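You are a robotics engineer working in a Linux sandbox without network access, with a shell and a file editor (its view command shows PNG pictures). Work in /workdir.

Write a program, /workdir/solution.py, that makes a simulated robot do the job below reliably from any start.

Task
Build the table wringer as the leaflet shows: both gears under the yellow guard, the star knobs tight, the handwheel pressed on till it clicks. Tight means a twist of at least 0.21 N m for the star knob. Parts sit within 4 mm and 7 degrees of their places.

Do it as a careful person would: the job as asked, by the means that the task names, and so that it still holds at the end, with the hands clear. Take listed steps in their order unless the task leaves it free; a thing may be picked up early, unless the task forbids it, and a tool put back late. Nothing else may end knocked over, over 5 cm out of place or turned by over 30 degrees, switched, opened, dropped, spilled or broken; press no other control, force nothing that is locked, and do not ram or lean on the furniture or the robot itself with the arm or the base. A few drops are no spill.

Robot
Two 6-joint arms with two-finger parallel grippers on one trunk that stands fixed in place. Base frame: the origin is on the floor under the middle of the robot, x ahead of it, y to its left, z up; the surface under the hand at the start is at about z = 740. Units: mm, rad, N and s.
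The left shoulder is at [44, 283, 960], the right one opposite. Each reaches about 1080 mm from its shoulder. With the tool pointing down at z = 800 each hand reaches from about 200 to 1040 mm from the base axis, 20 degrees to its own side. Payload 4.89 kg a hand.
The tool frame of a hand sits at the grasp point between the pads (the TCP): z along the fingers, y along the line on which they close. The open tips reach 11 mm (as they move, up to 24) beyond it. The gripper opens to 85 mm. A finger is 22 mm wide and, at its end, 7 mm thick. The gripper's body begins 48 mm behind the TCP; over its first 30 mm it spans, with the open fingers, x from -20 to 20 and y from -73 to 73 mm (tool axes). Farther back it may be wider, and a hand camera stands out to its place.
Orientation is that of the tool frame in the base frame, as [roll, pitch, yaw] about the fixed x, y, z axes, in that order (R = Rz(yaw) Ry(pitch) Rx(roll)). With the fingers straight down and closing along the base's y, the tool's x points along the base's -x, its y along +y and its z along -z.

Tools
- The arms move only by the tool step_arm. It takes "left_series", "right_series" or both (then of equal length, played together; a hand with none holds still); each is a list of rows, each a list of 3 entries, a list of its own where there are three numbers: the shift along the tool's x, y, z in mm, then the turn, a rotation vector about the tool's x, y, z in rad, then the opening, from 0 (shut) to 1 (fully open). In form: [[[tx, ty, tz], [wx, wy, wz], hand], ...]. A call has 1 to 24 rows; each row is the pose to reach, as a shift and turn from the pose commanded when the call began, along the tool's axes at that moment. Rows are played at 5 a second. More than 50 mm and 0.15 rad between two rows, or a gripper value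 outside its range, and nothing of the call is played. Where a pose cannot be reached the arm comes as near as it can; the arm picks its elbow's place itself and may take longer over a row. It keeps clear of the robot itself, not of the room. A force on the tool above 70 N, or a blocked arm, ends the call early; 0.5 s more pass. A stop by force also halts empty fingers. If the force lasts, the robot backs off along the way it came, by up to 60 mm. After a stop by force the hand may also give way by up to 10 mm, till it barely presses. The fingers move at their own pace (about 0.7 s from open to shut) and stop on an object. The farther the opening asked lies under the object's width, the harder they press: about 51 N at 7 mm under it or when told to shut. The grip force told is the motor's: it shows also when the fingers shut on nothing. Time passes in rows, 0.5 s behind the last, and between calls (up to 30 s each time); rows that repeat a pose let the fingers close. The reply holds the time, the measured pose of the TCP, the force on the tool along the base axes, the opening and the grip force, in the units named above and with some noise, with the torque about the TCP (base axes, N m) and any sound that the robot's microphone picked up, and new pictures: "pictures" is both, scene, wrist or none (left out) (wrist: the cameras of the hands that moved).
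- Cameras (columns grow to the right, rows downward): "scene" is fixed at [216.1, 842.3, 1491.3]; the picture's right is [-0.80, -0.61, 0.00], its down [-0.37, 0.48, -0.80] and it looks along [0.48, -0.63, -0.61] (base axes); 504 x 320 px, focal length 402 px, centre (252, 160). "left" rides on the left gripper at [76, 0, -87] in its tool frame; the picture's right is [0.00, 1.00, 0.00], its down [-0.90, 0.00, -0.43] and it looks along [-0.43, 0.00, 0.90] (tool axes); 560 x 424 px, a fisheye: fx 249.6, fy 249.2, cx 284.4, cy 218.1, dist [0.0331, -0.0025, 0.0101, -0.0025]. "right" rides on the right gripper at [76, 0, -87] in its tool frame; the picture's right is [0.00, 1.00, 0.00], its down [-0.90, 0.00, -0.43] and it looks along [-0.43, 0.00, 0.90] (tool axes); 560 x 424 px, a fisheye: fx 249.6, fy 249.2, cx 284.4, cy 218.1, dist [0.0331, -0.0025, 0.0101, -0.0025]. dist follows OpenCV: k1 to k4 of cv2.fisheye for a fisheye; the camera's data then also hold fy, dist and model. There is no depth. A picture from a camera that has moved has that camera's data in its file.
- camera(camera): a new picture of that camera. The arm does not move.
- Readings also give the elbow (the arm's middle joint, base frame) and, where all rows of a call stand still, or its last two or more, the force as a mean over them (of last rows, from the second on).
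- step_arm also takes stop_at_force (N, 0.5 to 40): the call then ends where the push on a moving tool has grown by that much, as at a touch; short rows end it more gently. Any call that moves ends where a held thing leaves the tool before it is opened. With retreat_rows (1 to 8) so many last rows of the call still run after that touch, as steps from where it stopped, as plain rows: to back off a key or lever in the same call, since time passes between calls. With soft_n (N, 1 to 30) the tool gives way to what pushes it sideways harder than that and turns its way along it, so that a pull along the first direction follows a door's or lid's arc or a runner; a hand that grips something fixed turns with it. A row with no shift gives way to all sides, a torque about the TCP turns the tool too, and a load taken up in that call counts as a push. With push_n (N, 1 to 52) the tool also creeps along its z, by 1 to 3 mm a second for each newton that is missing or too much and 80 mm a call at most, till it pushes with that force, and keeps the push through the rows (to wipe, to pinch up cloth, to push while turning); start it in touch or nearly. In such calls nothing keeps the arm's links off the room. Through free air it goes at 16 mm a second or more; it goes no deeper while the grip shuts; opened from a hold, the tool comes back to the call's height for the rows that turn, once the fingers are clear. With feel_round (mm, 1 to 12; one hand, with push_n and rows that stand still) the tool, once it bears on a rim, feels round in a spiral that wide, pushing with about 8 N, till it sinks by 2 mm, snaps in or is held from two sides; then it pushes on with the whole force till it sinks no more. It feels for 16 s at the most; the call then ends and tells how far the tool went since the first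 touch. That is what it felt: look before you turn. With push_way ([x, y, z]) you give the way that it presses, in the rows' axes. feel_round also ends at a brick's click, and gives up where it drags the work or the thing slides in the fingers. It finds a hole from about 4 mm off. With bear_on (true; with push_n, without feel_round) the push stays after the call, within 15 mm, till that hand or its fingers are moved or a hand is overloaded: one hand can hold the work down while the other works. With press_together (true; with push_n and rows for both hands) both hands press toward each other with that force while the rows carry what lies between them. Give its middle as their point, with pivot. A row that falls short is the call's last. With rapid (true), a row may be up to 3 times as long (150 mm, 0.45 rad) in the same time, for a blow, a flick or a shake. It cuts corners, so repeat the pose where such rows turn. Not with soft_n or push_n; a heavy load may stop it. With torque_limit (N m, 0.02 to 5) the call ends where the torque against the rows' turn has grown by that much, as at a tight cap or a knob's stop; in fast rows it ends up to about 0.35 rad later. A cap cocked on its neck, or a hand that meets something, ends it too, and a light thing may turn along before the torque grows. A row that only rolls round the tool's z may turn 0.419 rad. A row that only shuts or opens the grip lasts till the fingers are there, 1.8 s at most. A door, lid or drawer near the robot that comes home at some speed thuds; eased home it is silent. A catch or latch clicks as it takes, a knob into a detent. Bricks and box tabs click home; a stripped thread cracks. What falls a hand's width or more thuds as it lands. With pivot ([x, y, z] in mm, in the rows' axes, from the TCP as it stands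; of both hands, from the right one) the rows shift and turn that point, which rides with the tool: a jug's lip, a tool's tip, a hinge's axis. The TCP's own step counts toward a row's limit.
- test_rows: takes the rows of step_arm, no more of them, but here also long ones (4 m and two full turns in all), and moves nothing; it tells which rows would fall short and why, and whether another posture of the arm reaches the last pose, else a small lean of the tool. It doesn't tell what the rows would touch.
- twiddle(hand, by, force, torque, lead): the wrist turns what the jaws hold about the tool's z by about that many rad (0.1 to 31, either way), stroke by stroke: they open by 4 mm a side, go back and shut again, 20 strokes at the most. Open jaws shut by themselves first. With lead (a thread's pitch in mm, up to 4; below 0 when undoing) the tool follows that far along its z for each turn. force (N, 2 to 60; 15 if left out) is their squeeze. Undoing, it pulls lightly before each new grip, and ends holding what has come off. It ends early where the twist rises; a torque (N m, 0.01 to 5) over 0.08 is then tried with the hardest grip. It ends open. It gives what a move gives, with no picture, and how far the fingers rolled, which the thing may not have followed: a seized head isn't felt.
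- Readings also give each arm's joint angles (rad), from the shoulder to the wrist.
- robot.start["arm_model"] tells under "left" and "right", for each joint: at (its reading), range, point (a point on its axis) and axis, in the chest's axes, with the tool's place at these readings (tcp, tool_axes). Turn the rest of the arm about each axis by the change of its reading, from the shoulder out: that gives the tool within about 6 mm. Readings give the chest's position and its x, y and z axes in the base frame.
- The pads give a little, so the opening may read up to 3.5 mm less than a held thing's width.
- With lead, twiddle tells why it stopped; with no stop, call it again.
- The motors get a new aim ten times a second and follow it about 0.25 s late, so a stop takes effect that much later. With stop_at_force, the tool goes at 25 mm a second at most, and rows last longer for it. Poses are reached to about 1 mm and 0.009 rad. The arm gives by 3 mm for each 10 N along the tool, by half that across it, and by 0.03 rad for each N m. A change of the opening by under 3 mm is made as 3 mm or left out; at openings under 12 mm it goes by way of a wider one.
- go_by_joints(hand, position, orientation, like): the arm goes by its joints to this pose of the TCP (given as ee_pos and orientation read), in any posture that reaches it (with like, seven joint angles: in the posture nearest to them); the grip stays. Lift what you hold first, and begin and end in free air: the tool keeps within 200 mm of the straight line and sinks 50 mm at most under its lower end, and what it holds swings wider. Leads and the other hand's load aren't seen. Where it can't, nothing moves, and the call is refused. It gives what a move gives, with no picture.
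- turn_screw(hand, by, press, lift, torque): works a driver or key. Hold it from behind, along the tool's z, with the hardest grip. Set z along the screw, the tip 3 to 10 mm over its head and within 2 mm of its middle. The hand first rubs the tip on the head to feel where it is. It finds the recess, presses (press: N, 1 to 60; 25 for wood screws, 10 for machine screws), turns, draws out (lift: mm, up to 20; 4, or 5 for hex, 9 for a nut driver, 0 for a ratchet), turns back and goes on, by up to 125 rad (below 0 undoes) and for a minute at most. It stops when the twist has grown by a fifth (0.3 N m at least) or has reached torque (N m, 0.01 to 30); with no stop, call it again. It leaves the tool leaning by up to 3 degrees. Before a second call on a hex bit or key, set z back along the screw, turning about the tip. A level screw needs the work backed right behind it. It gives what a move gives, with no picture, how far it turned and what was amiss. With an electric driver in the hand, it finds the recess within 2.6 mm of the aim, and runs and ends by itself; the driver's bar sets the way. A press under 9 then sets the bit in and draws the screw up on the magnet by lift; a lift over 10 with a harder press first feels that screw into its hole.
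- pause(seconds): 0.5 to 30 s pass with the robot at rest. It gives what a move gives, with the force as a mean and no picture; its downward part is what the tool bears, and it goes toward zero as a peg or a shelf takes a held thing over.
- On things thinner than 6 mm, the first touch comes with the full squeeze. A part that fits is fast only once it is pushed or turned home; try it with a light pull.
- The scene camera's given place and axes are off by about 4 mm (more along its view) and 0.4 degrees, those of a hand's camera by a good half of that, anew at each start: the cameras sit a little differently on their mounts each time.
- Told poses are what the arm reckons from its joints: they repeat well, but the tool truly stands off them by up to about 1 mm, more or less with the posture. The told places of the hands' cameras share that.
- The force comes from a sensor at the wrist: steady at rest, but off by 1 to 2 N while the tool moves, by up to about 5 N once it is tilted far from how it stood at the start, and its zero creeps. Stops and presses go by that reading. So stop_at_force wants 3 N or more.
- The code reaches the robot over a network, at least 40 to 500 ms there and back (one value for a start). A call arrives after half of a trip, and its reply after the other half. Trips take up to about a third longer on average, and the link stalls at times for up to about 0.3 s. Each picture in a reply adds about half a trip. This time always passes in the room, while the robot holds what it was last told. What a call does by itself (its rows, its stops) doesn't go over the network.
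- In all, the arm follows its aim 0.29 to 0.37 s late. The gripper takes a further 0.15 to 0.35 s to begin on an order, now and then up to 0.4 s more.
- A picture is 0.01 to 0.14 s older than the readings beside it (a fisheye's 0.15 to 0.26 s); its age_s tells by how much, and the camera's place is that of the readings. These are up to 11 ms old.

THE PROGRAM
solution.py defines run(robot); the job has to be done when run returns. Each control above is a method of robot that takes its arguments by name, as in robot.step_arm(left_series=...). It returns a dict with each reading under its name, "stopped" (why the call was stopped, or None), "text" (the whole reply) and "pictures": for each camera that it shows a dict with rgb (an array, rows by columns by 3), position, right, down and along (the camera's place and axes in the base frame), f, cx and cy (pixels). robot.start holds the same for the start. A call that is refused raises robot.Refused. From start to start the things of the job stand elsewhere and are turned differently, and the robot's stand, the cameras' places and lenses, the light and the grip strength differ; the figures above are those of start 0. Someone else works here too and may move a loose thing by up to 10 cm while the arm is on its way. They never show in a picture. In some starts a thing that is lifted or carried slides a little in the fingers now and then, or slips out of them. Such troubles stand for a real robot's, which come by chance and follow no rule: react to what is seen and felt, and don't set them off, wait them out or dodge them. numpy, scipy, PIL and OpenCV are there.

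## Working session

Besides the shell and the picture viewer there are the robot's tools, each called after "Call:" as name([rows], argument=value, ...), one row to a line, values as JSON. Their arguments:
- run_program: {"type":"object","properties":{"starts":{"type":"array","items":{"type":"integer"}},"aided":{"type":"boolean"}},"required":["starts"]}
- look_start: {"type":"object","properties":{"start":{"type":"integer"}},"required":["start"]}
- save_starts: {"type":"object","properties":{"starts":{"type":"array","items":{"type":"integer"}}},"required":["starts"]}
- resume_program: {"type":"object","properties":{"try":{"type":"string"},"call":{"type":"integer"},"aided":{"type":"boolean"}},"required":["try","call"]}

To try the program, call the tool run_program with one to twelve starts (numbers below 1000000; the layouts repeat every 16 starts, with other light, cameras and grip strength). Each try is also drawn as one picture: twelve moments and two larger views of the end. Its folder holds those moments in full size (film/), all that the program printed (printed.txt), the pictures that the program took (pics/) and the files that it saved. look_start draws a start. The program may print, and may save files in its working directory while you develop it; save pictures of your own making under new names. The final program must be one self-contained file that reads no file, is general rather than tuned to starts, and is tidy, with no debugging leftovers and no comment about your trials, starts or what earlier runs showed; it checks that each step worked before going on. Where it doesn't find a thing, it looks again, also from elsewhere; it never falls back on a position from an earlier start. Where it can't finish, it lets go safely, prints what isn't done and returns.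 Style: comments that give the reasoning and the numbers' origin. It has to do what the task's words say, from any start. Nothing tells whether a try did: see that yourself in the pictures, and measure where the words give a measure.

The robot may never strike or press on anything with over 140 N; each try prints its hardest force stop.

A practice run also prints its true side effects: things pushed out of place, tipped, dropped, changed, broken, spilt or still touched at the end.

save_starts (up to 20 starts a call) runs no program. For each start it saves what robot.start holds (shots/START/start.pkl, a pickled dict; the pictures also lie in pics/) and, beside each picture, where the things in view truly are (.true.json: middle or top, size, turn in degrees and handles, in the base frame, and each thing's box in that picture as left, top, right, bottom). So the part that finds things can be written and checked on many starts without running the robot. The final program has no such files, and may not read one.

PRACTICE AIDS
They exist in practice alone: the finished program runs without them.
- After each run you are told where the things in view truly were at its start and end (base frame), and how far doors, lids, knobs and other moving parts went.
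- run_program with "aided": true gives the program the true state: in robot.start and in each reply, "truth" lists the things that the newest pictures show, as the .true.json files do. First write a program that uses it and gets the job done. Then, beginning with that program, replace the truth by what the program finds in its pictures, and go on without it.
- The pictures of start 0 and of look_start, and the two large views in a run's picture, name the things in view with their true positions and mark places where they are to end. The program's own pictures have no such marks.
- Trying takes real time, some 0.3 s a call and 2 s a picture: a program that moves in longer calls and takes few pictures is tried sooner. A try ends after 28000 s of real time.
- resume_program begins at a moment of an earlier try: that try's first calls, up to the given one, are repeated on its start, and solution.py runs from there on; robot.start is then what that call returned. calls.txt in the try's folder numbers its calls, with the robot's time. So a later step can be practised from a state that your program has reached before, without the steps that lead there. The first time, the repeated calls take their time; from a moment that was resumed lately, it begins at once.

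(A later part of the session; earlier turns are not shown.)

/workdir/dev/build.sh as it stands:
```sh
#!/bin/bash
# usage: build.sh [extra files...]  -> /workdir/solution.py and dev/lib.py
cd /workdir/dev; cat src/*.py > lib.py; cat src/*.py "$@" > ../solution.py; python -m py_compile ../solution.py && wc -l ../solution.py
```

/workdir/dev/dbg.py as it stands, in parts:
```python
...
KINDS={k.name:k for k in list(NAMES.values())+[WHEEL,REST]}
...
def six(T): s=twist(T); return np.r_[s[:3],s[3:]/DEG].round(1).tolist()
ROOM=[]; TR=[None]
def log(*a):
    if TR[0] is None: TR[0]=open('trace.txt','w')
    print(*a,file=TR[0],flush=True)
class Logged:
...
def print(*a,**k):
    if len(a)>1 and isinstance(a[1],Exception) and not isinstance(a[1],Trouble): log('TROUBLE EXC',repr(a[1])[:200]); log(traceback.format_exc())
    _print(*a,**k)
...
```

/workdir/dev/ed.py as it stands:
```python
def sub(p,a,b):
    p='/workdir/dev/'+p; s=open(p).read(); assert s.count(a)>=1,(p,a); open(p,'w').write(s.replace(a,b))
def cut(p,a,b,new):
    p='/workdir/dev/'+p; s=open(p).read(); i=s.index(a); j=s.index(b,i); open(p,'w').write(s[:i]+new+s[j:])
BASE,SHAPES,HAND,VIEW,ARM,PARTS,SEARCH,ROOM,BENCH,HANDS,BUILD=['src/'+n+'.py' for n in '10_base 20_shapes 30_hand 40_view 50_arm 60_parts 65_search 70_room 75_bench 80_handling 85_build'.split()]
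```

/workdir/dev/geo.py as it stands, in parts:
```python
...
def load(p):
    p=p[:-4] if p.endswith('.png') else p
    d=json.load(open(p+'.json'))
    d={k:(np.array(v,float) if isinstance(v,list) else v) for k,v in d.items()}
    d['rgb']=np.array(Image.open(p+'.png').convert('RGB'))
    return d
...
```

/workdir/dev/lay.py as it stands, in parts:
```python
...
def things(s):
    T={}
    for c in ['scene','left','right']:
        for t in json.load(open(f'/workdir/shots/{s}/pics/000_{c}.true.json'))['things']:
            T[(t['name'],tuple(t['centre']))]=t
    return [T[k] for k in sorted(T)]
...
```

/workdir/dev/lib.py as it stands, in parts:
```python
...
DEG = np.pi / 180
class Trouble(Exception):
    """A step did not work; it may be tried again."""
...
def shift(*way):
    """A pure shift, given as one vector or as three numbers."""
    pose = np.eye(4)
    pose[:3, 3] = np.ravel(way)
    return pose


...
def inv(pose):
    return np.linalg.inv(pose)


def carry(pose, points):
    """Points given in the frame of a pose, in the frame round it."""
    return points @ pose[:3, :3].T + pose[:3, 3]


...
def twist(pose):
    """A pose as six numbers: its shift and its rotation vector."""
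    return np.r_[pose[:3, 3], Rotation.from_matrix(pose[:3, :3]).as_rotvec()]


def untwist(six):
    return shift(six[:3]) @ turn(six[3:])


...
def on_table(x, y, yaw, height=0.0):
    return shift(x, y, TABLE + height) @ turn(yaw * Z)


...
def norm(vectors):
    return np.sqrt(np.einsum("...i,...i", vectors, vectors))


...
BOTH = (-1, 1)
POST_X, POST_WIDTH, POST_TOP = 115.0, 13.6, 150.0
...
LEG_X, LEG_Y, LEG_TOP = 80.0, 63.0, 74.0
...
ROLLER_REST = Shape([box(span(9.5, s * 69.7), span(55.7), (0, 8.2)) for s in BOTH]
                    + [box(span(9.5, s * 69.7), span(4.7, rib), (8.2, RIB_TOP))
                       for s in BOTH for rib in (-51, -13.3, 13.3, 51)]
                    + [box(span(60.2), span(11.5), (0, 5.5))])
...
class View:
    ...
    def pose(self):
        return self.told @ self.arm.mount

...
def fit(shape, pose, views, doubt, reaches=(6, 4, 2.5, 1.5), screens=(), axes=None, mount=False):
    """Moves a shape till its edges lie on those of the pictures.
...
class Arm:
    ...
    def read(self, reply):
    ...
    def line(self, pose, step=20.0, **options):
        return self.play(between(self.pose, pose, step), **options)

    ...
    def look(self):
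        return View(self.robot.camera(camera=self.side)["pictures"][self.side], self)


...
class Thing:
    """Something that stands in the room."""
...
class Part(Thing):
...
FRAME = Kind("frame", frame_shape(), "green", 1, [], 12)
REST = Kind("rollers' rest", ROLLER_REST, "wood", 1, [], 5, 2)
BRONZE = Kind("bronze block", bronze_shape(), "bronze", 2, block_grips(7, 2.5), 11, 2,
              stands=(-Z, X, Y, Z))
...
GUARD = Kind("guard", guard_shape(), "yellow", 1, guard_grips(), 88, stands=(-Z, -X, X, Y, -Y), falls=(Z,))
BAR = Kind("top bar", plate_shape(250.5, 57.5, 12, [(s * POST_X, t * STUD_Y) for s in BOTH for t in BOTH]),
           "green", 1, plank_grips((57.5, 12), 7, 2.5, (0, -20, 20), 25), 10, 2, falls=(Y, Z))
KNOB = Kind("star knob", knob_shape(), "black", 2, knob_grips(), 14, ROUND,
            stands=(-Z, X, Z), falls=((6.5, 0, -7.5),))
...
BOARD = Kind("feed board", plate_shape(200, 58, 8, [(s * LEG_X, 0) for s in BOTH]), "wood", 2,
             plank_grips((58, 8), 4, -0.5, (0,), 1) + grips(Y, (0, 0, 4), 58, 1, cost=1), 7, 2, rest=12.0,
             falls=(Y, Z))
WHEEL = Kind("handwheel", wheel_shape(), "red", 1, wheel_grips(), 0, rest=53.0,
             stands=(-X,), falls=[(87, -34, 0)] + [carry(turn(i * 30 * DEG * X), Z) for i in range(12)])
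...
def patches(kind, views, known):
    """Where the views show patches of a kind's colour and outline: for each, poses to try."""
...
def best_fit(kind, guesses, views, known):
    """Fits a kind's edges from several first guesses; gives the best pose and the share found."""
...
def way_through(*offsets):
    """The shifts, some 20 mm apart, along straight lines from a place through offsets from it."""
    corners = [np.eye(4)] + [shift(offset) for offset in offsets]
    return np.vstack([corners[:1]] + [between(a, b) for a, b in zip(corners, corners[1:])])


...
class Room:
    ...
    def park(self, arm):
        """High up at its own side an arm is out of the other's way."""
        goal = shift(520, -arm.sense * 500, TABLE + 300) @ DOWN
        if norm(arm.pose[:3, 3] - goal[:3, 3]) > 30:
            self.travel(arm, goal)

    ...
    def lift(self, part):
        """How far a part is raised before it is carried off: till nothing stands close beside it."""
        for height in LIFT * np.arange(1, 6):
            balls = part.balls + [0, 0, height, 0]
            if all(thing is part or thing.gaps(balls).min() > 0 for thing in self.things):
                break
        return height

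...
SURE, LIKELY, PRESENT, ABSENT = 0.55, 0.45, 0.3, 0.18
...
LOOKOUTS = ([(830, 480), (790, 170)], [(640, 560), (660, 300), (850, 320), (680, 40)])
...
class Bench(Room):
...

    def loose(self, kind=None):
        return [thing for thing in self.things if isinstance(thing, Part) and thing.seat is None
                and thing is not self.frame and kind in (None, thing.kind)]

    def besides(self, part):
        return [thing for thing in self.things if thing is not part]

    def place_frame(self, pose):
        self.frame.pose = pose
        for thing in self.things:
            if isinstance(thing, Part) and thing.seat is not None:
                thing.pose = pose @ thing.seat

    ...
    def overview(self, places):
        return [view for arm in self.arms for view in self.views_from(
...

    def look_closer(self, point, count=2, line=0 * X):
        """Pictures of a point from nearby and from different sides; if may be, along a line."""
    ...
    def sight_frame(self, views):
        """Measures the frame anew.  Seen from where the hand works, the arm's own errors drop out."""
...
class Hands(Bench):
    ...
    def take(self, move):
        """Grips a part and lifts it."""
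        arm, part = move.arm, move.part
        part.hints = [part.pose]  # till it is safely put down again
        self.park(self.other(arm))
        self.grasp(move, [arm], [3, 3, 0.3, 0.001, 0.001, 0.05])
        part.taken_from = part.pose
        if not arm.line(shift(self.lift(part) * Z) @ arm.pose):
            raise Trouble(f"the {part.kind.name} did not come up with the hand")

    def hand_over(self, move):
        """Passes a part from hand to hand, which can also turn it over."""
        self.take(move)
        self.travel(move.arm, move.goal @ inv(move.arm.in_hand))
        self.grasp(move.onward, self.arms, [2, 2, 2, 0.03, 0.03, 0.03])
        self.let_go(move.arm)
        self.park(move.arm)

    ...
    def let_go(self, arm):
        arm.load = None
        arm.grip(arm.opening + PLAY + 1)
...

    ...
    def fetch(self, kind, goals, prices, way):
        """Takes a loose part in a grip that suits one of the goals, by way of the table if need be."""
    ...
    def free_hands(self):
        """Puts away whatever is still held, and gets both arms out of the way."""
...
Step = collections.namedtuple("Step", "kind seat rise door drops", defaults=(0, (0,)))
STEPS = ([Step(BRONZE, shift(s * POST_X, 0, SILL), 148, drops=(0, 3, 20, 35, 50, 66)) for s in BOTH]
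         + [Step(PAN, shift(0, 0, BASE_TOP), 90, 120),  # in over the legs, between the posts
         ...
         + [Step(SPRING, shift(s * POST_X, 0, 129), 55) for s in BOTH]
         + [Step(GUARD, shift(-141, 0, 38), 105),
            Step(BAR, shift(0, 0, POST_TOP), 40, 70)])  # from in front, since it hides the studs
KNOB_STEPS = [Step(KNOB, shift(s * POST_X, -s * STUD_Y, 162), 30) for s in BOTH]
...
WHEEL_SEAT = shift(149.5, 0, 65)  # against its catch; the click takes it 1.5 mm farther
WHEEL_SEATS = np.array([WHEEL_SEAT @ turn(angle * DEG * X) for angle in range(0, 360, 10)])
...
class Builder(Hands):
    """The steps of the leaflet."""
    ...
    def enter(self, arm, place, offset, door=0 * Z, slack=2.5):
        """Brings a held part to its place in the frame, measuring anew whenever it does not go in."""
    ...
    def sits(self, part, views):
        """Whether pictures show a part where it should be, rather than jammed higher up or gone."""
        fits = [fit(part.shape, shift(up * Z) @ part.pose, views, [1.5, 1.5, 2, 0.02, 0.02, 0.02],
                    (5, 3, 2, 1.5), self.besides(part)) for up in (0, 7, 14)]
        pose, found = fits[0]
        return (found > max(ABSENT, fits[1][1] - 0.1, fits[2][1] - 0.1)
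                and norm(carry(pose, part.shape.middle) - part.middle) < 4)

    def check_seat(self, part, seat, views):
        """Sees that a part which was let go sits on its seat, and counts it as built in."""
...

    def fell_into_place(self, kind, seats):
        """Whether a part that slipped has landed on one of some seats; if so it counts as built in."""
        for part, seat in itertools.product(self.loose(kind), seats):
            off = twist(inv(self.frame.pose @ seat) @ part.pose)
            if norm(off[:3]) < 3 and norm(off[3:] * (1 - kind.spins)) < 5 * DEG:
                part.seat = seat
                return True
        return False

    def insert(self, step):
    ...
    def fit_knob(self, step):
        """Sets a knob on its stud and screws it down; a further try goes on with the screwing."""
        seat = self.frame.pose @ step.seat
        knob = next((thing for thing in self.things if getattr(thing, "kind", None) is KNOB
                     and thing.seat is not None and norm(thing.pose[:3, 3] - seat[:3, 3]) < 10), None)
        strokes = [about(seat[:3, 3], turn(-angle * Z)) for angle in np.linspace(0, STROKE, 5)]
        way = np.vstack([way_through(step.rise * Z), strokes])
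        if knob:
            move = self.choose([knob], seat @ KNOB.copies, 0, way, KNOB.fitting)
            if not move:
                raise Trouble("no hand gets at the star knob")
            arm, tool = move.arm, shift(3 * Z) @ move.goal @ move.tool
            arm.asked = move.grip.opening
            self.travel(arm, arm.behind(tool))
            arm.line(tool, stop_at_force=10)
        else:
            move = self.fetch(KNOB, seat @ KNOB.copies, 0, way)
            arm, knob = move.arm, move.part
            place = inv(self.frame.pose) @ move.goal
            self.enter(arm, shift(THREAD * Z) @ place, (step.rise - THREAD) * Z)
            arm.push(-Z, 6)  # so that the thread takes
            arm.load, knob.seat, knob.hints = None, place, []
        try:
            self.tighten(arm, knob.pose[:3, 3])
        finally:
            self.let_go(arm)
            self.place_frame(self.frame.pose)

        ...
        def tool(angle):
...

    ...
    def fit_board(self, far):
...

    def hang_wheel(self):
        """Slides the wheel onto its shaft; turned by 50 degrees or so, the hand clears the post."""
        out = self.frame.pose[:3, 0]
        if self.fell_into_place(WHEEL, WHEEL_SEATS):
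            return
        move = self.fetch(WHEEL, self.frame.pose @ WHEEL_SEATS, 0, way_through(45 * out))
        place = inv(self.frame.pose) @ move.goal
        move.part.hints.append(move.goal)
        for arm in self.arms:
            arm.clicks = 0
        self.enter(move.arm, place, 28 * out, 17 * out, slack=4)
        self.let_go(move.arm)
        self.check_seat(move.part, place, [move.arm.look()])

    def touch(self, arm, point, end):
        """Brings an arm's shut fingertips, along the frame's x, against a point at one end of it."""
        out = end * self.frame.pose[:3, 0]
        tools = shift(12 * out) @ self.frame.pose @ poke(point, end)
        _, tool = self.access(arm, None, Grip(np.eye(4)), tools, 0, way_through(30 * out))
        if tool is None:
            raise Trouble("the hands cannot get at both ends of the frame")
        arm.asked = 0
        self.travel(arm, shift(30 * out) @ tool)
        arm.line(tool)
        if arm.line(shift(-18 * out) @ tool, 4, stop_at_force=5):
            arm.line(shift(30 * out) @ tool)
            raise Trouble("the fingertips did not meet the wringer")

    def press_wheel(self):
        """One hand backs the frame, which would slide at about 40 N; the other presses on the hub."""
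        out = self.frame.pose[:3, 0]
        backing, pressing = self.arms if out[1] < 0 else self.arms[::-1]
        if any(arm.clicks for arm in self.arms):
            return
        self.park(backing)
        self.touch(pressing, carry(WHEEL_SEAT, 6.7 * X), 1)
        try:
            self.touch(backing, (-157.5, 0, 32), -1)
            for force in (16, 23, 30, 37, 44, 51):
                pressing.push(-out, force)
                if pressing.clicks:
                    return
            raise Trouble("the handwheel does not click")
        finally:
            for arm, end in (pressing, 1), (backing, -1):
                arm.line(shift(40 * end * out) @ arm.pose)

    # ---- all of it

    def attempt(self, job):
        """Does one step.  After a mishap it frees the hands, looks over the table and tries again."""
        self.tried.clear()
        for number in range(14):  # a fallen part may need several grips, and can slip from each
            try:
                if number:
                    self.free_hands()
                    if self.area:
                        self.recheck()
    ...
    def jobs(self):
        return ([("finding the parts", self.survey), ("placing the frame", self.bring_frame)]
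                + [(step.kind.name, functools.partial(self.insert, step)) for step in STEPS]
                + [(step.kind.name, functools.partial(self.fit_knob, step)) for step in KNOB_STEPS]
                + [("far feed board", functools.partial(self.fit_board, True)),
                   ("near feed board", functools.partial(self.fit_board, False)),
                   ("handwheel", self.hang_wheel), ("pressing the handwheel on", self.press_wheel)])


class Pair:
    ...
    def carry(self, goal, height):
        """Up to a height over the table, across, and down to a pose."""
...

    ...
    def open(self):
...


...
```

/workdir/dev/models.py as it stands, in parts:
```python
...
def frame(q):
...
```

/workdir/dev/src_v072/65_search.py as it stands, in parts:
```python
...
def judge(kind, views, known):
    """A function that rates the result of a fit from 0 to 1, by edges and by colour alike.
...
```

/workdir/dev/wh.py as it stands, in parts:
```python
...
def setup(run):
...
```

```bash
cd /workdir/dev; cat > e.py <<'E'
from ed import *
sub(BENCH,'''    def loose(self, kind=None):
        return [thing for thing in self.things if isinstance(thing, Part) and thing.seat is None
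                and thing is not self.frame and kind in (None, thing.kind)]
''','''    def parts(self, kind=None):
        return [thing for thing in self.besides(self.frame) if isinstance(thing, Part) and kind in (None, thing.kind)]

    def loose(self, kind=None):
        return [part for part in self.parts(kind) if part.seat is None]
''')
sub(HANDS,'''        """Grips a part and lifts it."""''','''        """Grips a part and lifts it.  None weighs over 5 N; one that is caught would tip the frame."""''')
sub(HANDS,'''        part.taken_from = part.pose
        if not arm.line(shift(self.lift(part) * Z) @ arm.pose):
            raise''','''        part.taken_from, tool = part.pose, arm.pose
        if not arm.line(shift(self.lift(part) * Z) @ tool, stop_at_force=15):
            arm.line(tool)
            self.let_go(arm)
            raise''')
sub(BUILD,'''STEPS = ([Step(BRONZE''','''GUARD_STEP = Step(GUARD, shift(-141, 0, 38), 105)
STEPS = ([Step(BRONZE''')
sub(BUILD,'''         + [Step(GUARD, shift(-141, 0, 38), 105),
            Step(BAR, shift(0, 0, POST_TOP), 40, 70)])''','''         + [GUARD_STEP, Step(BAR, shift(0, 0, POST_TOP), 40, 70)])''')
cut(BUILD,'    def fell_into_place','                part.seat = seat\n','''    def in_place(self, kind, seats):
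        """Whether a part is on one of some seats already.  One that has fallen there counts as built in."""
        for part, seat in itertools.product(self.parts(kind), seats):
            off = twist(inv(self.frame.pose @ seat) @ part.pose)
            if not part.hints and norm(off[:3]) < 3 and norm(off[3:] * (1 - kind.spins)) < 5 * DEG:
''')
sub(BUILD,'''        knob = next((thing for thing in self.things if getattr(thing, "kind", None) is KNOB
                     and thing.seat is not None and norm(thing.pose[:3, 3] - seat[:3, 3]) < 10), None)
''','''        knob = next((part for part in self.parts(KNOB)
                     if part.seat is not None and norm(part.pose[:3, 3] - seat[:3, 3]) < 10), None)
''')
cut(BUILD,'    def hang_wheel','    def touch(','''    def hangs(self, wheel):
        """Whether the wheel is on its shaft, which goes 15 mm into it.  Till it clicks, it tilts and creeps outward."""
        off = inv(self.frame.pose @ WHEEL_SEAT) @ wheel.pose
        return abs(off[0, 3]) < 15 and norm(off[1:3, 3]) < 5 and off[0, 0] > np.cos(20 * DEG)

    def hang_wheel(self, wheel):
        """Slides the wheel onto its shaft; turned by 50 degrees or so, the hand clears the post."""
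        out = self.frame.pose[:3, 0]
        move = self.fetch(WHEEL, self.frame.pose @ WHEEL_SEATS, 0, way_through(45 * out))
        place = inv(self.frame.pose) @ move.goal
        wheel.hints.append(move.goal)
        for arm in self.arms:
            arm.clicks = 0
        self.enter(move.arm, place, 28 * out, 17 * out, slack=4)
        self.let_go(move.arm)
        views = [move.arm.look()]
        self.sight_frame(views)
        fits = [fit(wheel.shape, self.frame.pose @ shift(far * X) @ place, views, [2, 2, 2, 0.03, 0.03, 0.03],
                    (5, 3, 2, 1.5), self.besides(wheel)) for far in (0, 5, 10)]
        wheel.pose, found = max(fits, key=lambda result: result[1])
        if found < PRESENT or not self.hangs(wheel):
            raise Trouble("the handwheel does not hang on its shaft")

''')
sub(BUILD,'''        if any(arm.clicks for arm in self.arms):
            return
        self.park(backing)
''','''        self.park(backing)
''')
sub(BUILD,'''    # ---- all of it

''','''    def fit_wheel(self):
        wheel, = self.parts(WHEEL)
        if not self.hangs(wheel):
            self.hang_wheel(wheel)
        seat = inv(self.frame.pose) @ wheel.pose
        seat[:3, 3] = WHEEL_SEAT[:3, 3]  # the fingertips will slide it there
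        wheel.pose = self.frame.pose @ seat
        wheel.hints = [wheel.pose]
        if not any(arm.clicks for arm in self.arms):  # a weak catch takes as the wheel goes on
            self.press_wheel()
        wheel.seat, wheel.hints = seat, []

    # ---- all of it

    def inspect(self):
        """A last look at the parts that nothing holds down.  One that is off its seat goes in at the next try."""
        self.insert(GUARD_STEP)
        for far in True, False:
            self.fit_board(far)
        along, ends = self.frame.pose[:3, 0], [carry(self.frame.pose, (end * 160, 0, 110)) for end in BOTH]
        views = [view for point in ends for view in self.look_closer(point, 1, along)]
        self.sight_frame(views)
        for part in self.parts(GUARD) + self.parts(BOARD):
            seat, part.seat = part.seat, None
            self.check_seat(part, seat, views)

''')
sub(BUILD,'''("handwheel", self.hang_wheel), ("pressing the handwheel on", self.press_wheel)])''','''("handwheel", self.fit_wheel), ("seeing that guard and boards still sit", self.inspect)])''')
sub(BUILD,'fell_into_place','in_place')
E
python3 e.py; grep -n "def carry\b" -A4 src/10_base.py; grep -n "def carry(" -A4 src/10_base.py
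cat > x9.py <<'E'

CASE=dict(a=dict(left=[-0.2,-0.1,-4.0,-0.4,0.1,-0.1],right=[-0.9,0.3,-5.1,-0.2,0.1,0.1],frame=(821.2,0.6,-90.8),run='072_start157'),
          b=dict(left=[-3.1,0.4,-0.3,-0.4,-0.2,0.1],right=[-3.0,-1.7,-4.2,-0.3,0.3,-0.1],frame=(841,-24.3,90.8),run='072_start158'))
def crafted(robot,c,frame=None):
    b=Builder(Logged(robot)); ROOM.append(b)
    for a in b.arms: m=np.array(c[a.side]); a.mount=untwist(np.r_[m[:3],m[3:]*DEG]); a.asked=a.opening
    x,y,yaw=frame or c['frame']; F=on_table(x,y,yaw*DEG); b.frame=Part(FRAME,F); b.things=[b.frame]
    for k,s in [(s.kind,s.seat) for s in STEPS+KNOB_STEPS]+[(BOARD,shift(0,s*LEG_Y,LEG_TOP)) for s in BOTH]+[(WHEEL,WHEEL_SEAT)]:
        p=Part(k,F@s); p.seat=s; b.things.append(p)
    b.area=np.array([660,-480]),np.array([1060,480])
    b.free_hands(); V=b.overview(LOOKOUTS[0])
    b.place_frame(best_fit(FRAME,[F],V,b.besides(b.frame))[0]); print(six(b.frame.pose))
    P,f=max((best_fit(REST,g,V,b.things) for g in patches(REST,V,b.things)),key=lambda r:r[1]); print('rest',six(P),f)
    b.rest=Thing(ROLLER_REST,P); b.things.append(b.rest)
    return b
E
cat > x10.py <<'E'
def run(robot):
    b=crafted(robot,CASE['b'],(851,-7,90.8))
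    print(b.attempt(b.inspect)); b.attempt(b.free_hands)
E
./build.sh dbg.py x9.py x10.py; awk 'length>120' lib.py
```

```text
55:def carry(pose, points):
56-    """Points given in the frame of a pose, in the frame round it."""
57-    return points @ pose[:3, :3].T + pose[:3, 3]
58-
59-
55:def carry(pose, points):
56-    """Points given in the frame of a pose, in the frame round it."""
57-    return points @ pose[:3, :3].T + pose[:3, 3]
58-
59-
2899 ../solution.py
```

Call:
resume_program(try="072_start158", call=604)

```text
start 158: the program ran to its end; ended at 1400 s after 15 calls; force stops 0; side effects: none; picture: runs/073_start158/film.png
truly, at the start (base frame, mm): wringer frame middle [868.0, -65.0, 827.0], turned 98.0 degrees; drip pan middle [841.0, 529.0, 748.0], turned -11.0 degrees; bronze bearing block middle [901.0, 293.0, 750.0], turned 32.0 degrees; black pressure block middle [669.0, -490.0, 754.0], turned -62.0 degrees; red spring middle [662.0, 228.0, 750.0], turned 61.0 degrees; bronze bearing block middle [804.0, 166.0, 750.0], turned 148.0 degrees; black pressure block middle [654.0, -382.0, 754.0], turned -110.0 degrees; red spring middle [625.0, 351.0, 750.0], turned 174.0 degrees; cream roller middle [716.0, 0.0, 766.0], turned -4.0 degrees; blue roller middle [653.0, 17.0, 766.0], turned -4.0 degrees; feed board middle [896.0, -308.0, 756.0], turned 21.0 degrees; feed board middle [928.0, -392.0, 756.0], turned 21.0 degrees; yellow gear guard middle [887.0, 214.0, 784.0], turned 41.0 degrees; top bar middle [838.0, 420.0, 746.0], turned -1.0 degrees; star knob middle [817.0, 251.0, 749.0], turned 174.0 degrees; star knob middle [707.0, 231.0, 749.0], turned -94.0 degrees
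truly, at the end (base frame, mm): wringer frame middle [841.0, -22.0, 827.0], turned 95.0 degrees; drip pan middle [840.0, -8.0, 762.0], turned 94.0 degrees; black pressure block middle [830.0, 108.0, 863.0], turned 95.0 degrees; red spring middle [830.0, 109.0, 879.0], turned 165.0 degrees; cream roller middle [840.0, -6.0, 804.0], turned -176.0 degrees; blue roller middle [841.0, -19.0, 840.0], turned 4.0 degrees; feed board middle [902.0, -2.0, 818.0], turned 95.0 degrees; feed board middle [778.0, -13.0, 818.0], turned 95.0 degrees; yellow gear guard middle [854.0, -177.0, 802.0], turned 95.0 degrees; top bar middle [841.0, -6.0, 896.0], turned -85.0 degrees; star knob middle [852.0, 109.0, 911.0], turned 170.0 degrees; star knob middle [828.0, -123.0, 911.0], turned -78.0 degrees; red handwheel middle [828.0, 154.0, 804.0], turned 4.0 degrees; wheel stand middle [679.0, -282.0, 752.0], turned -75.0 degrees
[847.1, -8.0, 740.0, -0.0, -0.0, 90.5]
rest [684.3, 4.2, 740.0, 0.0, -0.0, 86.6] 0.8767848023496005
True
```

```bash
cd /workdir/dev; cut -c1-170 ../runs/073_start158/trace.txt; python3 vw.py 073_start158 $(python3 -c "
import pickle;print(','.join(str(l['call']) for l in pickle.load(open('/workdir/runs/073_start158/views.pkl','rb'))[-2:]))") 1.6 1
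```

```text
  1 t=1365.5 travel<views_from l8 p=[829.4, 479.6, 1030.3] f=[-1.2, 0.1, -0.6] o=84.7 g=0.0
  3 t=1368.4 travel<views_from l9 p=[788.2, 169.9, 1028.5] f=[-1.3, 0.6, -0.9] o=84.7 g=0.0
  5 t=1372.6 travel<park l11 p=[521.4, 499.7, 1040.7] f=[-0.9, 0.2, -0.3] o=84.7 g=0.1
  6 t=1375.0 travel<views_from r8 p=[830.5, -479.5, 1029.0] f=[0.3, -0.5, -1.3] o=84.7 g=0.1
  8 t=1377.9 travel<views_from r9 p=[790.2, -170.8, 1031.7] f=[0.0, -0.9, -1.2] o=84.7 g=0.1
  10 t=1384.5 travel<views_from r14 p=[848.5, -217.8, 947.0] f=[0.1, -1.9, -0.3] o=84.7 g=0.0
  12 t=1388.8 travel<park r14 p=[520.8, -500.7, 1039.1] f=[0.0, -0.6, -0.9] o=84.7 g=0.1
  13 t=1392.6 travel<views_from l14 p=[846.8, 202.4, 945.7] f=[-0.3, 0.4, 2.5] o=84.7 g=0.0
 FIT measure frame [11, 14] 0.32 d=[-1.4, -1.6, -0.0, 0.0, -0.0, -0.3]
 FIT measure frame [11, 14] 0.23 d=[-2.3, -1.3, -0.1, -0.0, -0.0, 0.7]
 FIT measure frame [11, 14] 0.21 d=[1.0, -0.6, 0.0, -0.0, 0.0, 0.1]
 FIT measure frame [11, 14] 0.30 d=[4.1, -1.9, 0.1, 0.0, 0.0, -0.5]
 FIT measure frame [11, 14] 0.26 d=[-2.1, 2.8, 0.1, 0.0, 0.0, -0.4]
 FIT measure frame [11, 14] 0.34 d=[-1.3, -2.4, -0.0, -0.0, -0.0, -0.4]
 FIT measure frame [11, 14] 0.47 d=[1.1, -0.3, -0.1, -0.0, 0.0, 3.7]
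 FIT measure frame [11, 14] 0.27 d=[-2.0, -2.6, -0.1, 0.0, -0.0, -0.1]
 FIT measure frame [11, 14] 0.23 d=[1.8, -1.5, 0.0, -0.0, 0.0, 0.0]
 SITS guard True
 SITS feed board True
 SITS feed board True
  15 t=1400.2 travel<park l14 p=[519.4, 500.5, 1039.8] f=[-1.2, -0.6, 0.2] o=84.7 g=0.1
[2, 4, 7, 9, 11, 14]
```

View /workdir/view/a.png

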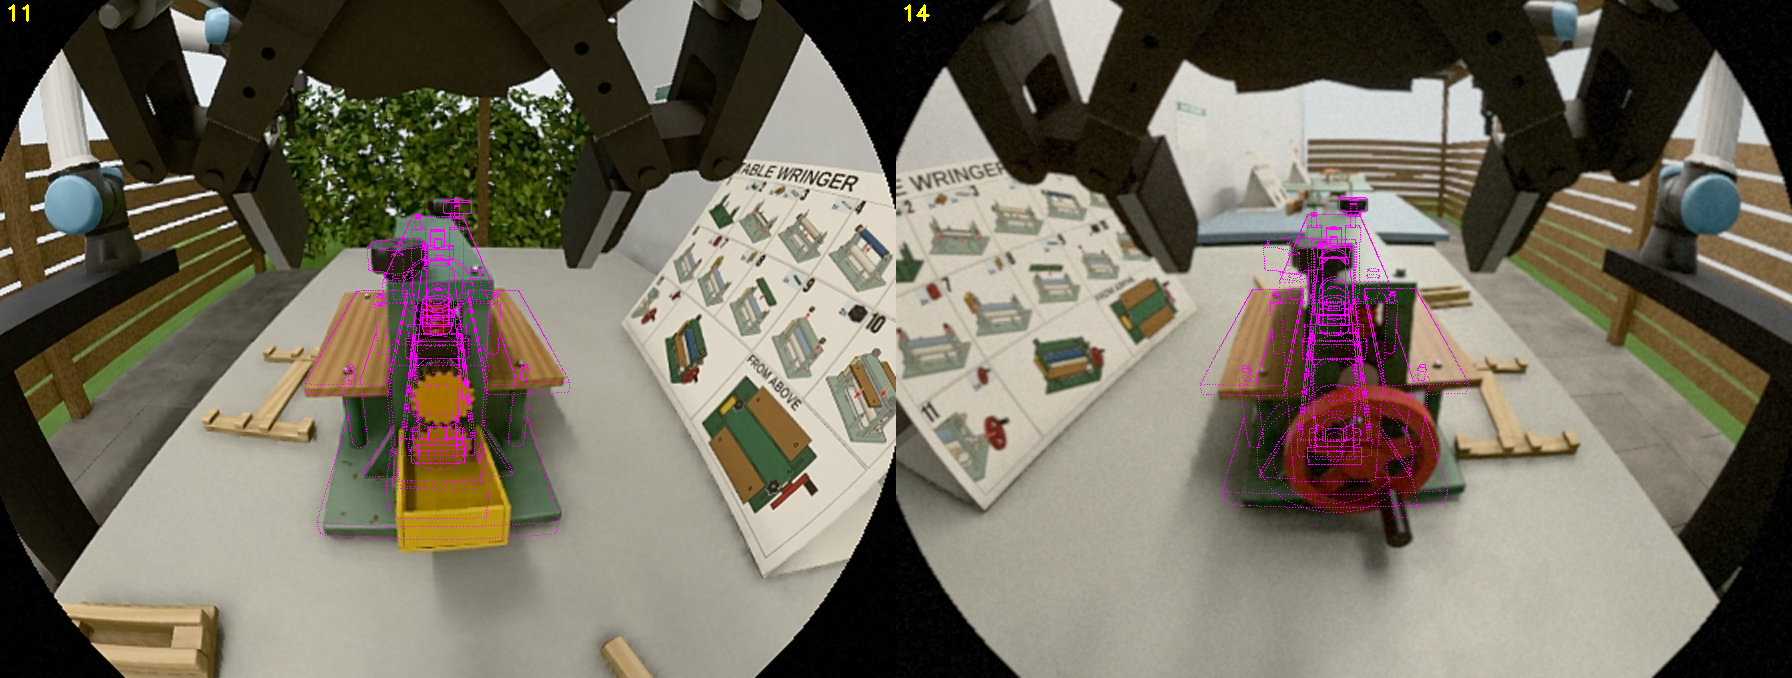

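```bash
cd /workdir/dev; cat > st.py <<'E'
from wh import *
V=views('073_start158',lambda l:l['call']>10); T=V[0].log['things']; F0=T[0][1]
F,f=fit(FRAME.shape,on_table(840.5,-7,94.5*DEG),V,[2,2,.3,.001,.001,.01],(6,5,3,2,1.5),[Part(KINDS[n],on_table(840.5,-7,94.5*DEG)@inv(F0)@P) for n,P in T[1:]]); print(six(F),f)
def sit(p,V,others):
    R=[fit(p.shape,shift(up*Z)@p.pose,V,[1.5,1.5,2,.02,.02,.02],(5,3,2,1.5),others) for up in(0,7,14)]
    return f"{p.kind.name} {[round(float(r[1]),2) for r in R]} merit {judge(p.kind,V,others)(R[0]):.2f} d {norm(carry(R[0][0],p.shape.middle)-p.middle):.1f}"
A=[Part(KINDS[n],F@inv(F0)@P) for n,P in T]
for p in A:
    if p.kind in(GUARD,BOARD,BAR,KNOB,WHEEL): print(sit(p,V,[q for q in A if q is not p]))
get,_=setup('072_start158')
for n,o in (637,13),(644,30):
    v=get['right'](n,o)
    r=max((fit(FRAME.shape,on_table(x,y,a*DEG),[v],[2,2,.3,.001,.001,.01],(6,5,3,2,1.5),A[1:-1]) for x in(840,846,852) for y in(-20,-13,-6) for a in(90,92,94,96)),key=lambda r:r[1]); print(n,six(r[0]),r[1])
import re
for run in sorted(glob.glob('/workdir/runs/042_*')):
    tr=open(run+'/trace.txt').read().split('\n'); run=run.split('/')[-1]; out=[]
    for i,l in enumerate(tr):
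        if l.startswith((' SITS guard',' SITS feed',' SITS top')):
            c=[int(x.split()[0]) for x in tr[:i] if re.match(r'  \d+ t=',x)][-1]
            V=views(run,lambda l:c<l['call']<=c+2); name=l[6:-5].strip()
            A=[Part(KINDS[n],P) for n,P in V[0].log['things']]; F=A[0].pose
            p=min((q for q in A if q.kind.name==name),key=lambda q:sum(norm(q.middle-v.tool[:3,3]) for v in V))
            out.append(sit(p,V,[q for q in A if q is not p]))
    print(run,' | '.join(out),flush=True)
E
python3 st.py; grep -n "^def judge" -A32 src/65_search.py
```

```text
[840.2, -6.9, 739.9, -0.0, 0.0, 94.4] 0.6089762037948196
guard [0.34, 0.27, 0.32] merit 0.19 d 2.7
top bar [0.8, 0.37, 0.47] merit 0.53 d 0.6
star knob [0.69, 0.41, 0.36] merit 0.71 d 0.6
star knob [0.61, 0.33, 0.38] merit 0.66 d 1.0
feed board [0.88, 0.6, 0.37] merit 0.66 d 1.0
feed board [0.94, 0.46, 0.28] merit 0.65 d 0.5
handwheel [0.69, 0.28, 0.33] merit 0.69 d 2.2
right [10, 13, 17, 20, 22, 25, 27, 30] [-3.0, -1.7, -4.2, -0.3, 0.3, -0.1] 0.7230845532679983
left [4, 6, 34, 36, 39, 41, 44, 46] [-3.1, 0.4, -0.3, -0.4, -0.2, 0.1] 0.6872498296950396
637 [840.2, -6.5, 740.0, -0.0, 0.0, 94.8] 0.6421014173800248
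644 [839.5, -6.2, 739.9, 0.0, -0.0, 95.0] 0.7411049908554622
042_start100 guard [1.0, 0.91, 0.54] merit 0.92 d 1.3 | top bar [0.75, 0.64, 0.54] merit 0.48 d 0.8 | feed board [0.74, 0.23, 0.2] merit 0.47 d 1.0 | feed board [0.84, 0.32, 0.35] merit 0.84 d 0.8
042_start101 guard [1.0, 0.94, 0.59] merit 0.95 d 0.7 | top bar [0.85, 0.75, 0.52] merit 0.53 d 1.3 | feed board [0.8, 0.26, 0.27] merit 0.57 d 0.6 | feed board [0.8, 0.68, 0.31] merit 0.82 d 1.2
042_start102 guard [0.99, 0.72, 0.54] merit 0.91 d 0.8 | top bar [0.87, 0.8, 0.7] merit 0.70 d 1.1 | feed board [0.75, 0.27, 0.27] merit 0.47 d 1.4 | feed board [0.84, 0.45, 0.32] merit 0.85 d 0.8
042_start103 guard [0.9, 0.61, 0.6] merit 0.91 d 0.8 | top bar [0.77, 0.76, 0.57] merit 0.52 d 1.1 | feed board [0.83, 0.3, 0.35] merit 0.49 d 1.5 | feed board [0.88, 0.54, 0.3] merit 0.86 d 0.8
042_start92 guard [0.96, 0.73, 0.57] merit 0.88 d 0.4 | top bar [0.8, 0.79, 0.55] merit 0.54 d 1.3 | feed board [0.59, 0.2, 0.29] merit 0.33 d 2.7 | feed board [0.93, 0.39, 0.39] merit 0.88 d 1.6
042_start93 guard [1.0, 0.66, 0.67] merit 0.94 d 1.1 | top bar [0.87, 0.87, 0.51] merit 0.63 d 0.6 | feed board [0.74, 0.25, 0.19] merit 0.52 d 1.4 | feed board [0.88, 0.55, 0.39] merit 0.86 d 1.0
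042_start94 guard [0.86, 0.6, 0.55] merit 0.90 d 0.9 | top bar [0.85, 0.83, 0.51] merit 0.54 d 1.4 | feed board [0.7, 0.18, 0.14] merit 0.37 d 0.4 | feed board [0.86, 0.81, 0.32] merit 0.83 d 1.1
042_start95 guard [1.0, 0.86, 0.57] merit 0.91 d 0.9 | top bar [0.82, 0.75, 0.52] merit 0.64 d 0.8 | feed board [0.69, 0.28, 0.17] merit 0.51 d 2.2 | feed board [0.78, 0.52, 0.33] merit 0.81 d 1.2
042_start96 guard [0.99, 0.65, 0.69] merit 0.92 d 0.9 | top bar [0.81, 0.68, 0.56] merit 0.53 d 0.5 | feed board [0.75, 0.22, 0.18] merit 0.46 d 1.7 | feed board [0.91, 0.67, 0.36] merit 0.84 d 1.7
042_start97 guard [1.0, 0.57, 0.55] merit 0.94 d 1.2 | top bar [0.92, 0.62, 0.42] merit 0.69 d 1.3 | feed board [0.79, 0.29, 0.18] merit 0.41 d 1.0 | feed board [0.89, 0.42, 0.3] merit 0.85 d 1.8
042_start98 guard [0.97, 0.66, 0.66] merit 0.95 d 1.0 | top bar [0.89, 0.78, 0.5] merit 0.62 d 1.7 | feed board [0.87, 0.35, 0.31] merit 0.45 d 0.7 | feed board [0.95, 0.39, 0.3] merit 0.89 d 2.5
042_start99 guard [1.0, 0.71, 0.71] merit 0.94 d 1.7 | top bar [0.87, 0.87, 0.56] merit 0.65 d 2.0 | feed board [0.83, 0.24, 0.22] merit 0.58 d 1.5 | feed board [0.82, 0.4, 0.32] merit 0.84 d 0.9
108:def judge(kind, views, known):
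109-    """A function that rates the result of a fit from 0 to 1, by edges and by colour alike.
110-
111-    The colour counts as far as there is more of it just inside the outline than just outside.
112-    """
113-    if kind.colour == "steel":
114-        return lambda result: result[1]
115-    masks = []
116-    for view, colour in itertools.product(views, kind.colours):
117-        own = unexplained(colour, view, known) > 0
118-        masks.append((view, colour, own, (view.clear > 0) & (own | ~view.coloured(colour))))
119-
120-    def merit(result):
121-        part, inside, outside = Part(kind, result[0]), [[0]], [[0]]
122-        bands = {view: view.outlined([part], 4, known) for view in views}
123-        for view, colour, own, telling in masks:
124-            band = bands[view] & telling
125-            inside.append(own[band & view.covered([part], 0, colour)])
126-            outside.append(own[band & view.covered([part], 5, colour) & ~view.covered([part], 0)])
127-        return (result[1] + np.concatenate(inside).mean() - np.concatenate(outside).mean()) / 2
128-
129-    return merit
130-
131-
132-def tangent_planes(kind, cloud, view, known):
133-    """Planes (outward normal, offset) through the eye that touch a part's patch of colour."""
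134-    middle, half = cloud.mean(0), norm(kind.shape.size) * 0.75
135-    screen = shift(middle) @ tilt(Z, unit(middle - view.eye))  # square to the line of sight
136-    places = np.mgrid[-half:half, -half:half, :1].reshape(3, *[int(np.ceil(2 * half))] * 2).transpose(1, 2, 0)
137-    patch = sample(unexplained(kind.colour, view, known), view.pixels(carry(screen, places))) > 0.5
138-    labels = ndimage.label(ndimage.binary_dilation(patch, iterations=int(half / 20)))[0] * patch
139-    votes = np.bincount(labels.ravel(), np.exp(-(3 * norm(places) / half) ** 2).ravel())[1:]
140-    if not len(votes):
```

```bash
cd /workdir/dev; cat > e.py <<'E'
from ed import *
sub(BUILD,'''        pose, found = fits[0]
        return (found > max(ABSENT, fits''','''        pose, found = fits[0]
        least = LIKELY if part.kind in (GUARD, BAR, BOARD) else ABSENT  # the others lie deep in the frame
        return (found > max(least, fits''')
E
python3 e.py; sed -i 's/(851,-7,90.8)/(840.2,-7,94.5)/' x10.py; ./build.sh dbg.py x9.py x10.py
```

```text
2900 ../solution.py
```

Call:
resume_program(try="072_start158", call=604)

```text
start 158: the program ran to its end; ended at 2003 s after 244 calls; force stops 0; side effects: none; picture: runs/074_start158/film.png
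truly, at the start (base frame, mm): wringer frame middle [868.0, -65.0, 827.0], turned 98.0 degrees; drip pan middle [841.0, 529.0, 748.0], turned -11.0 degrees; bronze bearing block middle [901.0, 293.0, 750.0], turned 32.0 degrees; black pressure block middle [669.0, -490.0, 754.0], turned -62.0 degrees; red spring middle [662.0, 228.0, 750.0], turned 61.0 degrees; bronze bearing block middle [804.0, 166.0, 750.0], turned 148.0 degrees; black pressure block middle [654.0, -382.0, 754.0], turned -110.0 degrees; red spring middle [625.0, 351.0, 750.0], turned 174.0 degrees; cream roller middle [716.0, 0.0, 766.0], turned -4.0 degrees; blue roller middle [653.0, 17.0, 766.0], turned -4.0 degrees; feed board middle [896.0, -308.0, 756.0], turned 21.0 degrees; feed board middle [928.0, -392.0, 756.0], turned 21.0 degrees; yellow gear guard middle [887.0, 214.0, 784.0], turned 41.0 degrees; top bar middle [838.0, 420.0, 746.0], turned -1.0 degrees; star knob middle [817.0, 251.0, 749.0], turned 174.0 degrees; star knob middle [707.0, 231.0, 749.0], turned -94.0 degrees
truly, at the end (base frame, mm): wringer frame middle [841.0, -22.0, 827.0], turned 95.0 degrees; drip pan middle [840.0, -8.0, 762.0], turned 94.0 degrees; black pressure block middle [831.0, 108.0, 863.0], turned 95.0 degrees; red spring middle [829.0, 108.0, 878.0], turned 165.0 degrees; cream roller middle [840.0, -5.0, 804.0], turned -176.0 degrees; blue roller middle [841.0, -18.0, 840.0], turned 5.0 degrees; feed board middle [902.0, -2.0, 818.0], turned 95.0 degrees; feed board middle [778.0, -13.0, 818.0], turned 95.0 degrees; yellow gear guard middle [852.0, -147.0, 822.0], turned 95.0 degrees; top bar middle [841.0, -6.0, 896.0], turned -85.0 degrees; star knob middle [852.0, 109.0, 911.0], turned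 171.0 degrees; star knob middle [828.0, -123.0, 911.0], turned -78.0 degrees; red handwheel middle [827.0, 154.0, 804.0], turned 4.0 degrees; wheel stand middle [679.0, -282.0, 752.0], turned -75.0 degrees
[839.0, -6.8, 740.0, 0.0, 0.0, 94.6]
rest [684.7, 4.2, 740.0, 0.0, -0.0, 86.7] 0.8870502422137815
Trouble: the guard does not sit on its seat
Trouble: the guard did not come up with the hand
Trouble: the guard did not come up with the hand
Trouble: the guard did not come up with the hand
Trouble: the guard did not come up with the hand
Trouble: the guard did not come up with the hand
Trouble: the guard has turned in the fingers
True
```

```bash
cd /workdir/dev; grep -E "MOVE|TROUBLE|SOUGHT|take<|SITS|SLIDE|LOAD" ../runs/074_start158/trace.txt | cut -c1-230; python3 - <<'E'
import pickle
L=pickle.load(open('/workdir/runs/074_start158/views.pkl','rb'))
print([(l['call'],l['load'] or round(l['opening'])) for l in L if l['opening']<80])
E
```

```text
 SITS guard False
 SITS guard False
TROUBLE the guard does not sit on its seat
 SOUGHT guard mid [ 853.  -176.3  801.1] up [0.98 0.01 0.21] tilt 78 | 
 MOVE guard right cost 3.1 from [849.8, -133.0, 791.6, 63.1, -57.8, 77.5] to [825.0, -255.0, 740.0, 0.0, -0.0, 165.0] leans 48 30 skew 0
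  43 t=1469.3 take<shuffle r8 stop_at_force=15 p=[856.8, -215.2, 821.3] f=[1.1, -1.3, 0.9] o=52.1 g=53.6 STOP=stopped in row 2 (right hand): the force on the tool changed by as much as was asked; the commanded pose now lies on the
  44 t=1470.3 take<shuffle r1 p=[857.8, -215.7, 817.3] f=[-0.8, -1.2, 11.6] o=52.1 g=54.0
TROUBLE the guard did not come up with the hand
 SOUGHT guard mid [ 854.  -176.9  802. ] up [0.98 0.01 0.2 ] tilt 78 | 
 MOVE guard right cost 3.2 from [850.2, -133.5, 793.0, 64.1, -58.2, 78.0] to [825.0, -255.0, 740.0, 0.0, 0.0, 165.0] leans 58 20 skew 0
  70 t=1541.1 take<shuffle r8 stop_at_force=15 p=[858.1, -216.8, 823.1] f=[1.1, -2.6, -0.9] o=52.1 g=54.0 STOP=stopped in row 2 (right hand): the force on the tool changed by as much as was asked; the commanded pose now lies on th
  71 t=1542.1 take<shuffle r1 p=[857.6, -218.9, 815.7] f=[0.4, -2.9, 11.6] o=52.1 g=54.4
TROUBLE the guard did not come up with the hand
 SOUGHT guard mid [ 853.6 -177.9  801.9] up [0.98 0.01 0.2 ] tilt 79 | 
 MOVE guard right cost 3.3 from [849.7, -134.4, 793.2, 64.4, -58.4, 77.8] to [825.0, -255.0, 740.0, -0.0, 0.0, -45.0] leans 49 30 skew 0
  96 t=1605.5 take<shuffle r8 stop_at_force=15 p=[857.8, -216.4, 826.5] f=[0.9, -2.7, 0.8] o=52.1 g=53.3 STOP=stopped in row 2 (right hand): the force on the tool changed by as much as was asked; the commanded pose now lies on the
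  97 t=1606.5 take<shuffle r1 p=[858.6, -218.2, 818.0] f=[-0.1, -2.1, 11.7] o=52.1 g=54.7
TROUBLE the guard did not come up with the hand
 SOUGHT guard mid [ 854.3 -179.1  802.6] up [0.98 0.01 0.19] tilt 79 | 
 MOVE guard right cost 3.3 from [849.5, -135.7, 794.1, 65.5, -57.8, 78.5] to [825.0, -255.0, 740.0, 0.0, -0.0, 165.0] leans 69 10 skew 0
  123 t=1678.2 take<shuffle r8 stop_at_force=15 p=[859.0, -221.4, 819.2] f=[1.6, -2.7, -1.1] o=52.1 g=53.6 STOP=stopped in row 2 (right hand): the force on the tool changed by as much as was asked; the commanded pose now lies on t
  124 t=1679.4 take<shuffle r1 p=[859.1, -221.3, 814.5] f=[2.1, -2.6, 10.5] o=52.1 g=53.8
TROUBLE the guard did not come up with the hand
 SOUGHT guard mid [ 854.1 -179.2  802.6] up [0.98 0.03 0.19] tilt 79 | 
 MOVE guard right cost 3.3 from [849.2, -135.8, 794.0, 65.8, -57.1, 77.9] to [825.0, -255.0, 740.0, -0.0, -0.0, -30.0] leans 59 20 skew 0
  149 t=1744.4 take<shuffle r8 stop_at_force=15 p=[859.7, -218.7, 821.5] f=[3.3, -1.9, -0.4] o=52.3 g=53.1 STOP=stopped in row 2 (right hand): the force on the tool changed by as much as was asked; the commanded pose now lies on t
  150 t=1745.4 take<shuffle r1 p=[859.7, -220.3, 818.1] f=[7.1, -2.1, 9.3] o=52.1 g=52.1
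TROUBLE the guard did not come up with the hand
 SOUGHT guard mid [ 854.4 -180.8  802.8] up [0.98 0.01 0.2 ] tilt 78 | 
 MOVE guard right cost 3.3 from [849.4, -137.5, 793.9, 65.3, -57.5, 79.0] to [825.0, -255.0, 740.0, -0.0, 0.0, 165.0] leans 38 40 skew 0
  176 t=1822.0 take<shuffle r8 stop_at_force=15 p=[859.2, -219.1, 974.5] f=[0.7, -1.7, -1.6] o=52.1 g=54.2
TROUBLE the guard has turned in the fingers
 SOUGHT guard mid [ 856.7 -215.8  752. ] up [1. 0. 0.] tilt 90 | 
 MOVE guard right cost 6.4 from [853.2, -171.4, 752.0, 72.5, -67.1, 72.5] to [825.0, -255.0, 740.0, -0.0, -0.0, 165.0] leans 30 60 skew 0
  206 t=1895.8 take<shuffle r3 stop_at_force=15 p=[859.7, -255.3, 806.1] f=[0.8, -1.6, -1.4] o=52.1 g=54.0
 SOUGHT guard mid [ 823.4 -254.4  784.5] up [-0. -0.  1.] tilt 0 | 
 MOVE guard right cost 2.0 from [823.4, -254.4, 740.0, -0.0, -0.0, 164.2] to [850.1, -147.0, 778.1, 0.0, 0.0, 94.6] leans 20 20 skew 0
  228 t=1948.8 take<fetch r2 stop_at_force=15 p=[828.3, -255.9, 866.5] f=[-0.1, 0.0, -1.9] o=52.1 g=53.3
 SLIDE guard True [-0.4, -1.4, -0.3, 0.4, 1.0, -0.3]
 SITS guard True
 SITS guard True
 SITS feed board True
 SITS feed board True
[(39, 63), (66, 63), (92, 63), (119, 63), (145, 63), (172, 63), (178, 'guard'), (202, 63), (208, 'guard'), (224, 63), (230, 'guard'), (237, 65)]
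```

View /workdir/runs/074_start158/film.png

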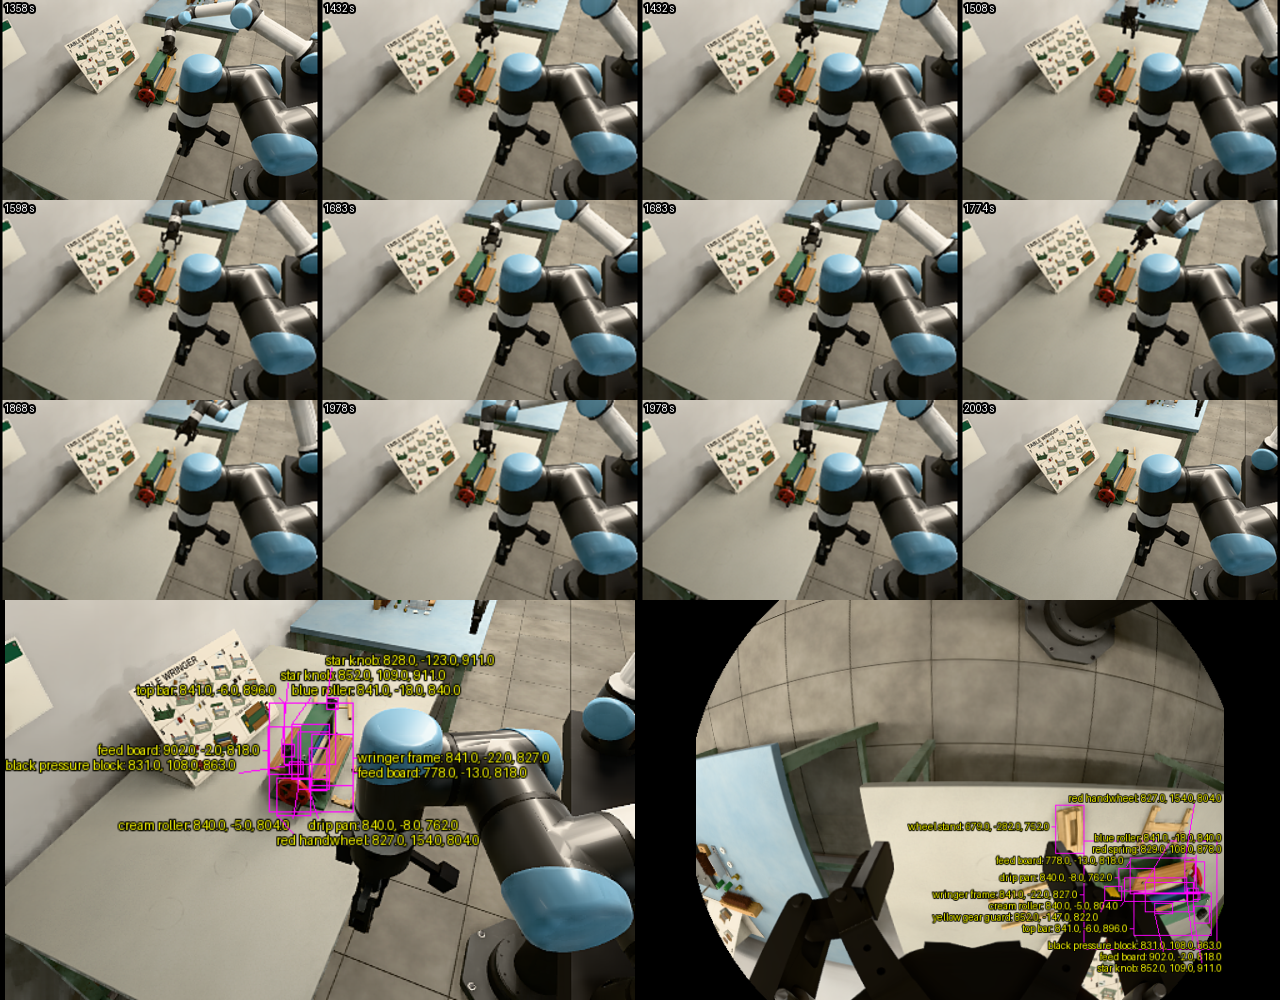

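```bash
cd /workdir/dev; cat > e.py <<'E'
from ed import *
cut(HANDS,'        part.taken_from, tool = part.pose, arm.pose\n','    def hand_over','''        part.taken_from, tool, up = part.pose, arm.pose, shift(self.lift(part) * Z)
        drawn_out = shift(-30 * tool[:3, 2] * [1, 1, 0]) @ tool  # from under something, toward the hand's side
        for way in [up @ tool], [drawn_out, up @ drawn_out]:
            if all(arm.line(pose, stop_at_force=15) for pose in way):
                return
        arm.line(tool, stop_at_force=10)
        self.let_go(arm)
        raise Trouble(f"the {part.kind.name} did not come up with the hand")

''')
E
python3 e.py; ./build.sh dbg.py x9.py x10.py
```

```text
2903 ../solution.py
```

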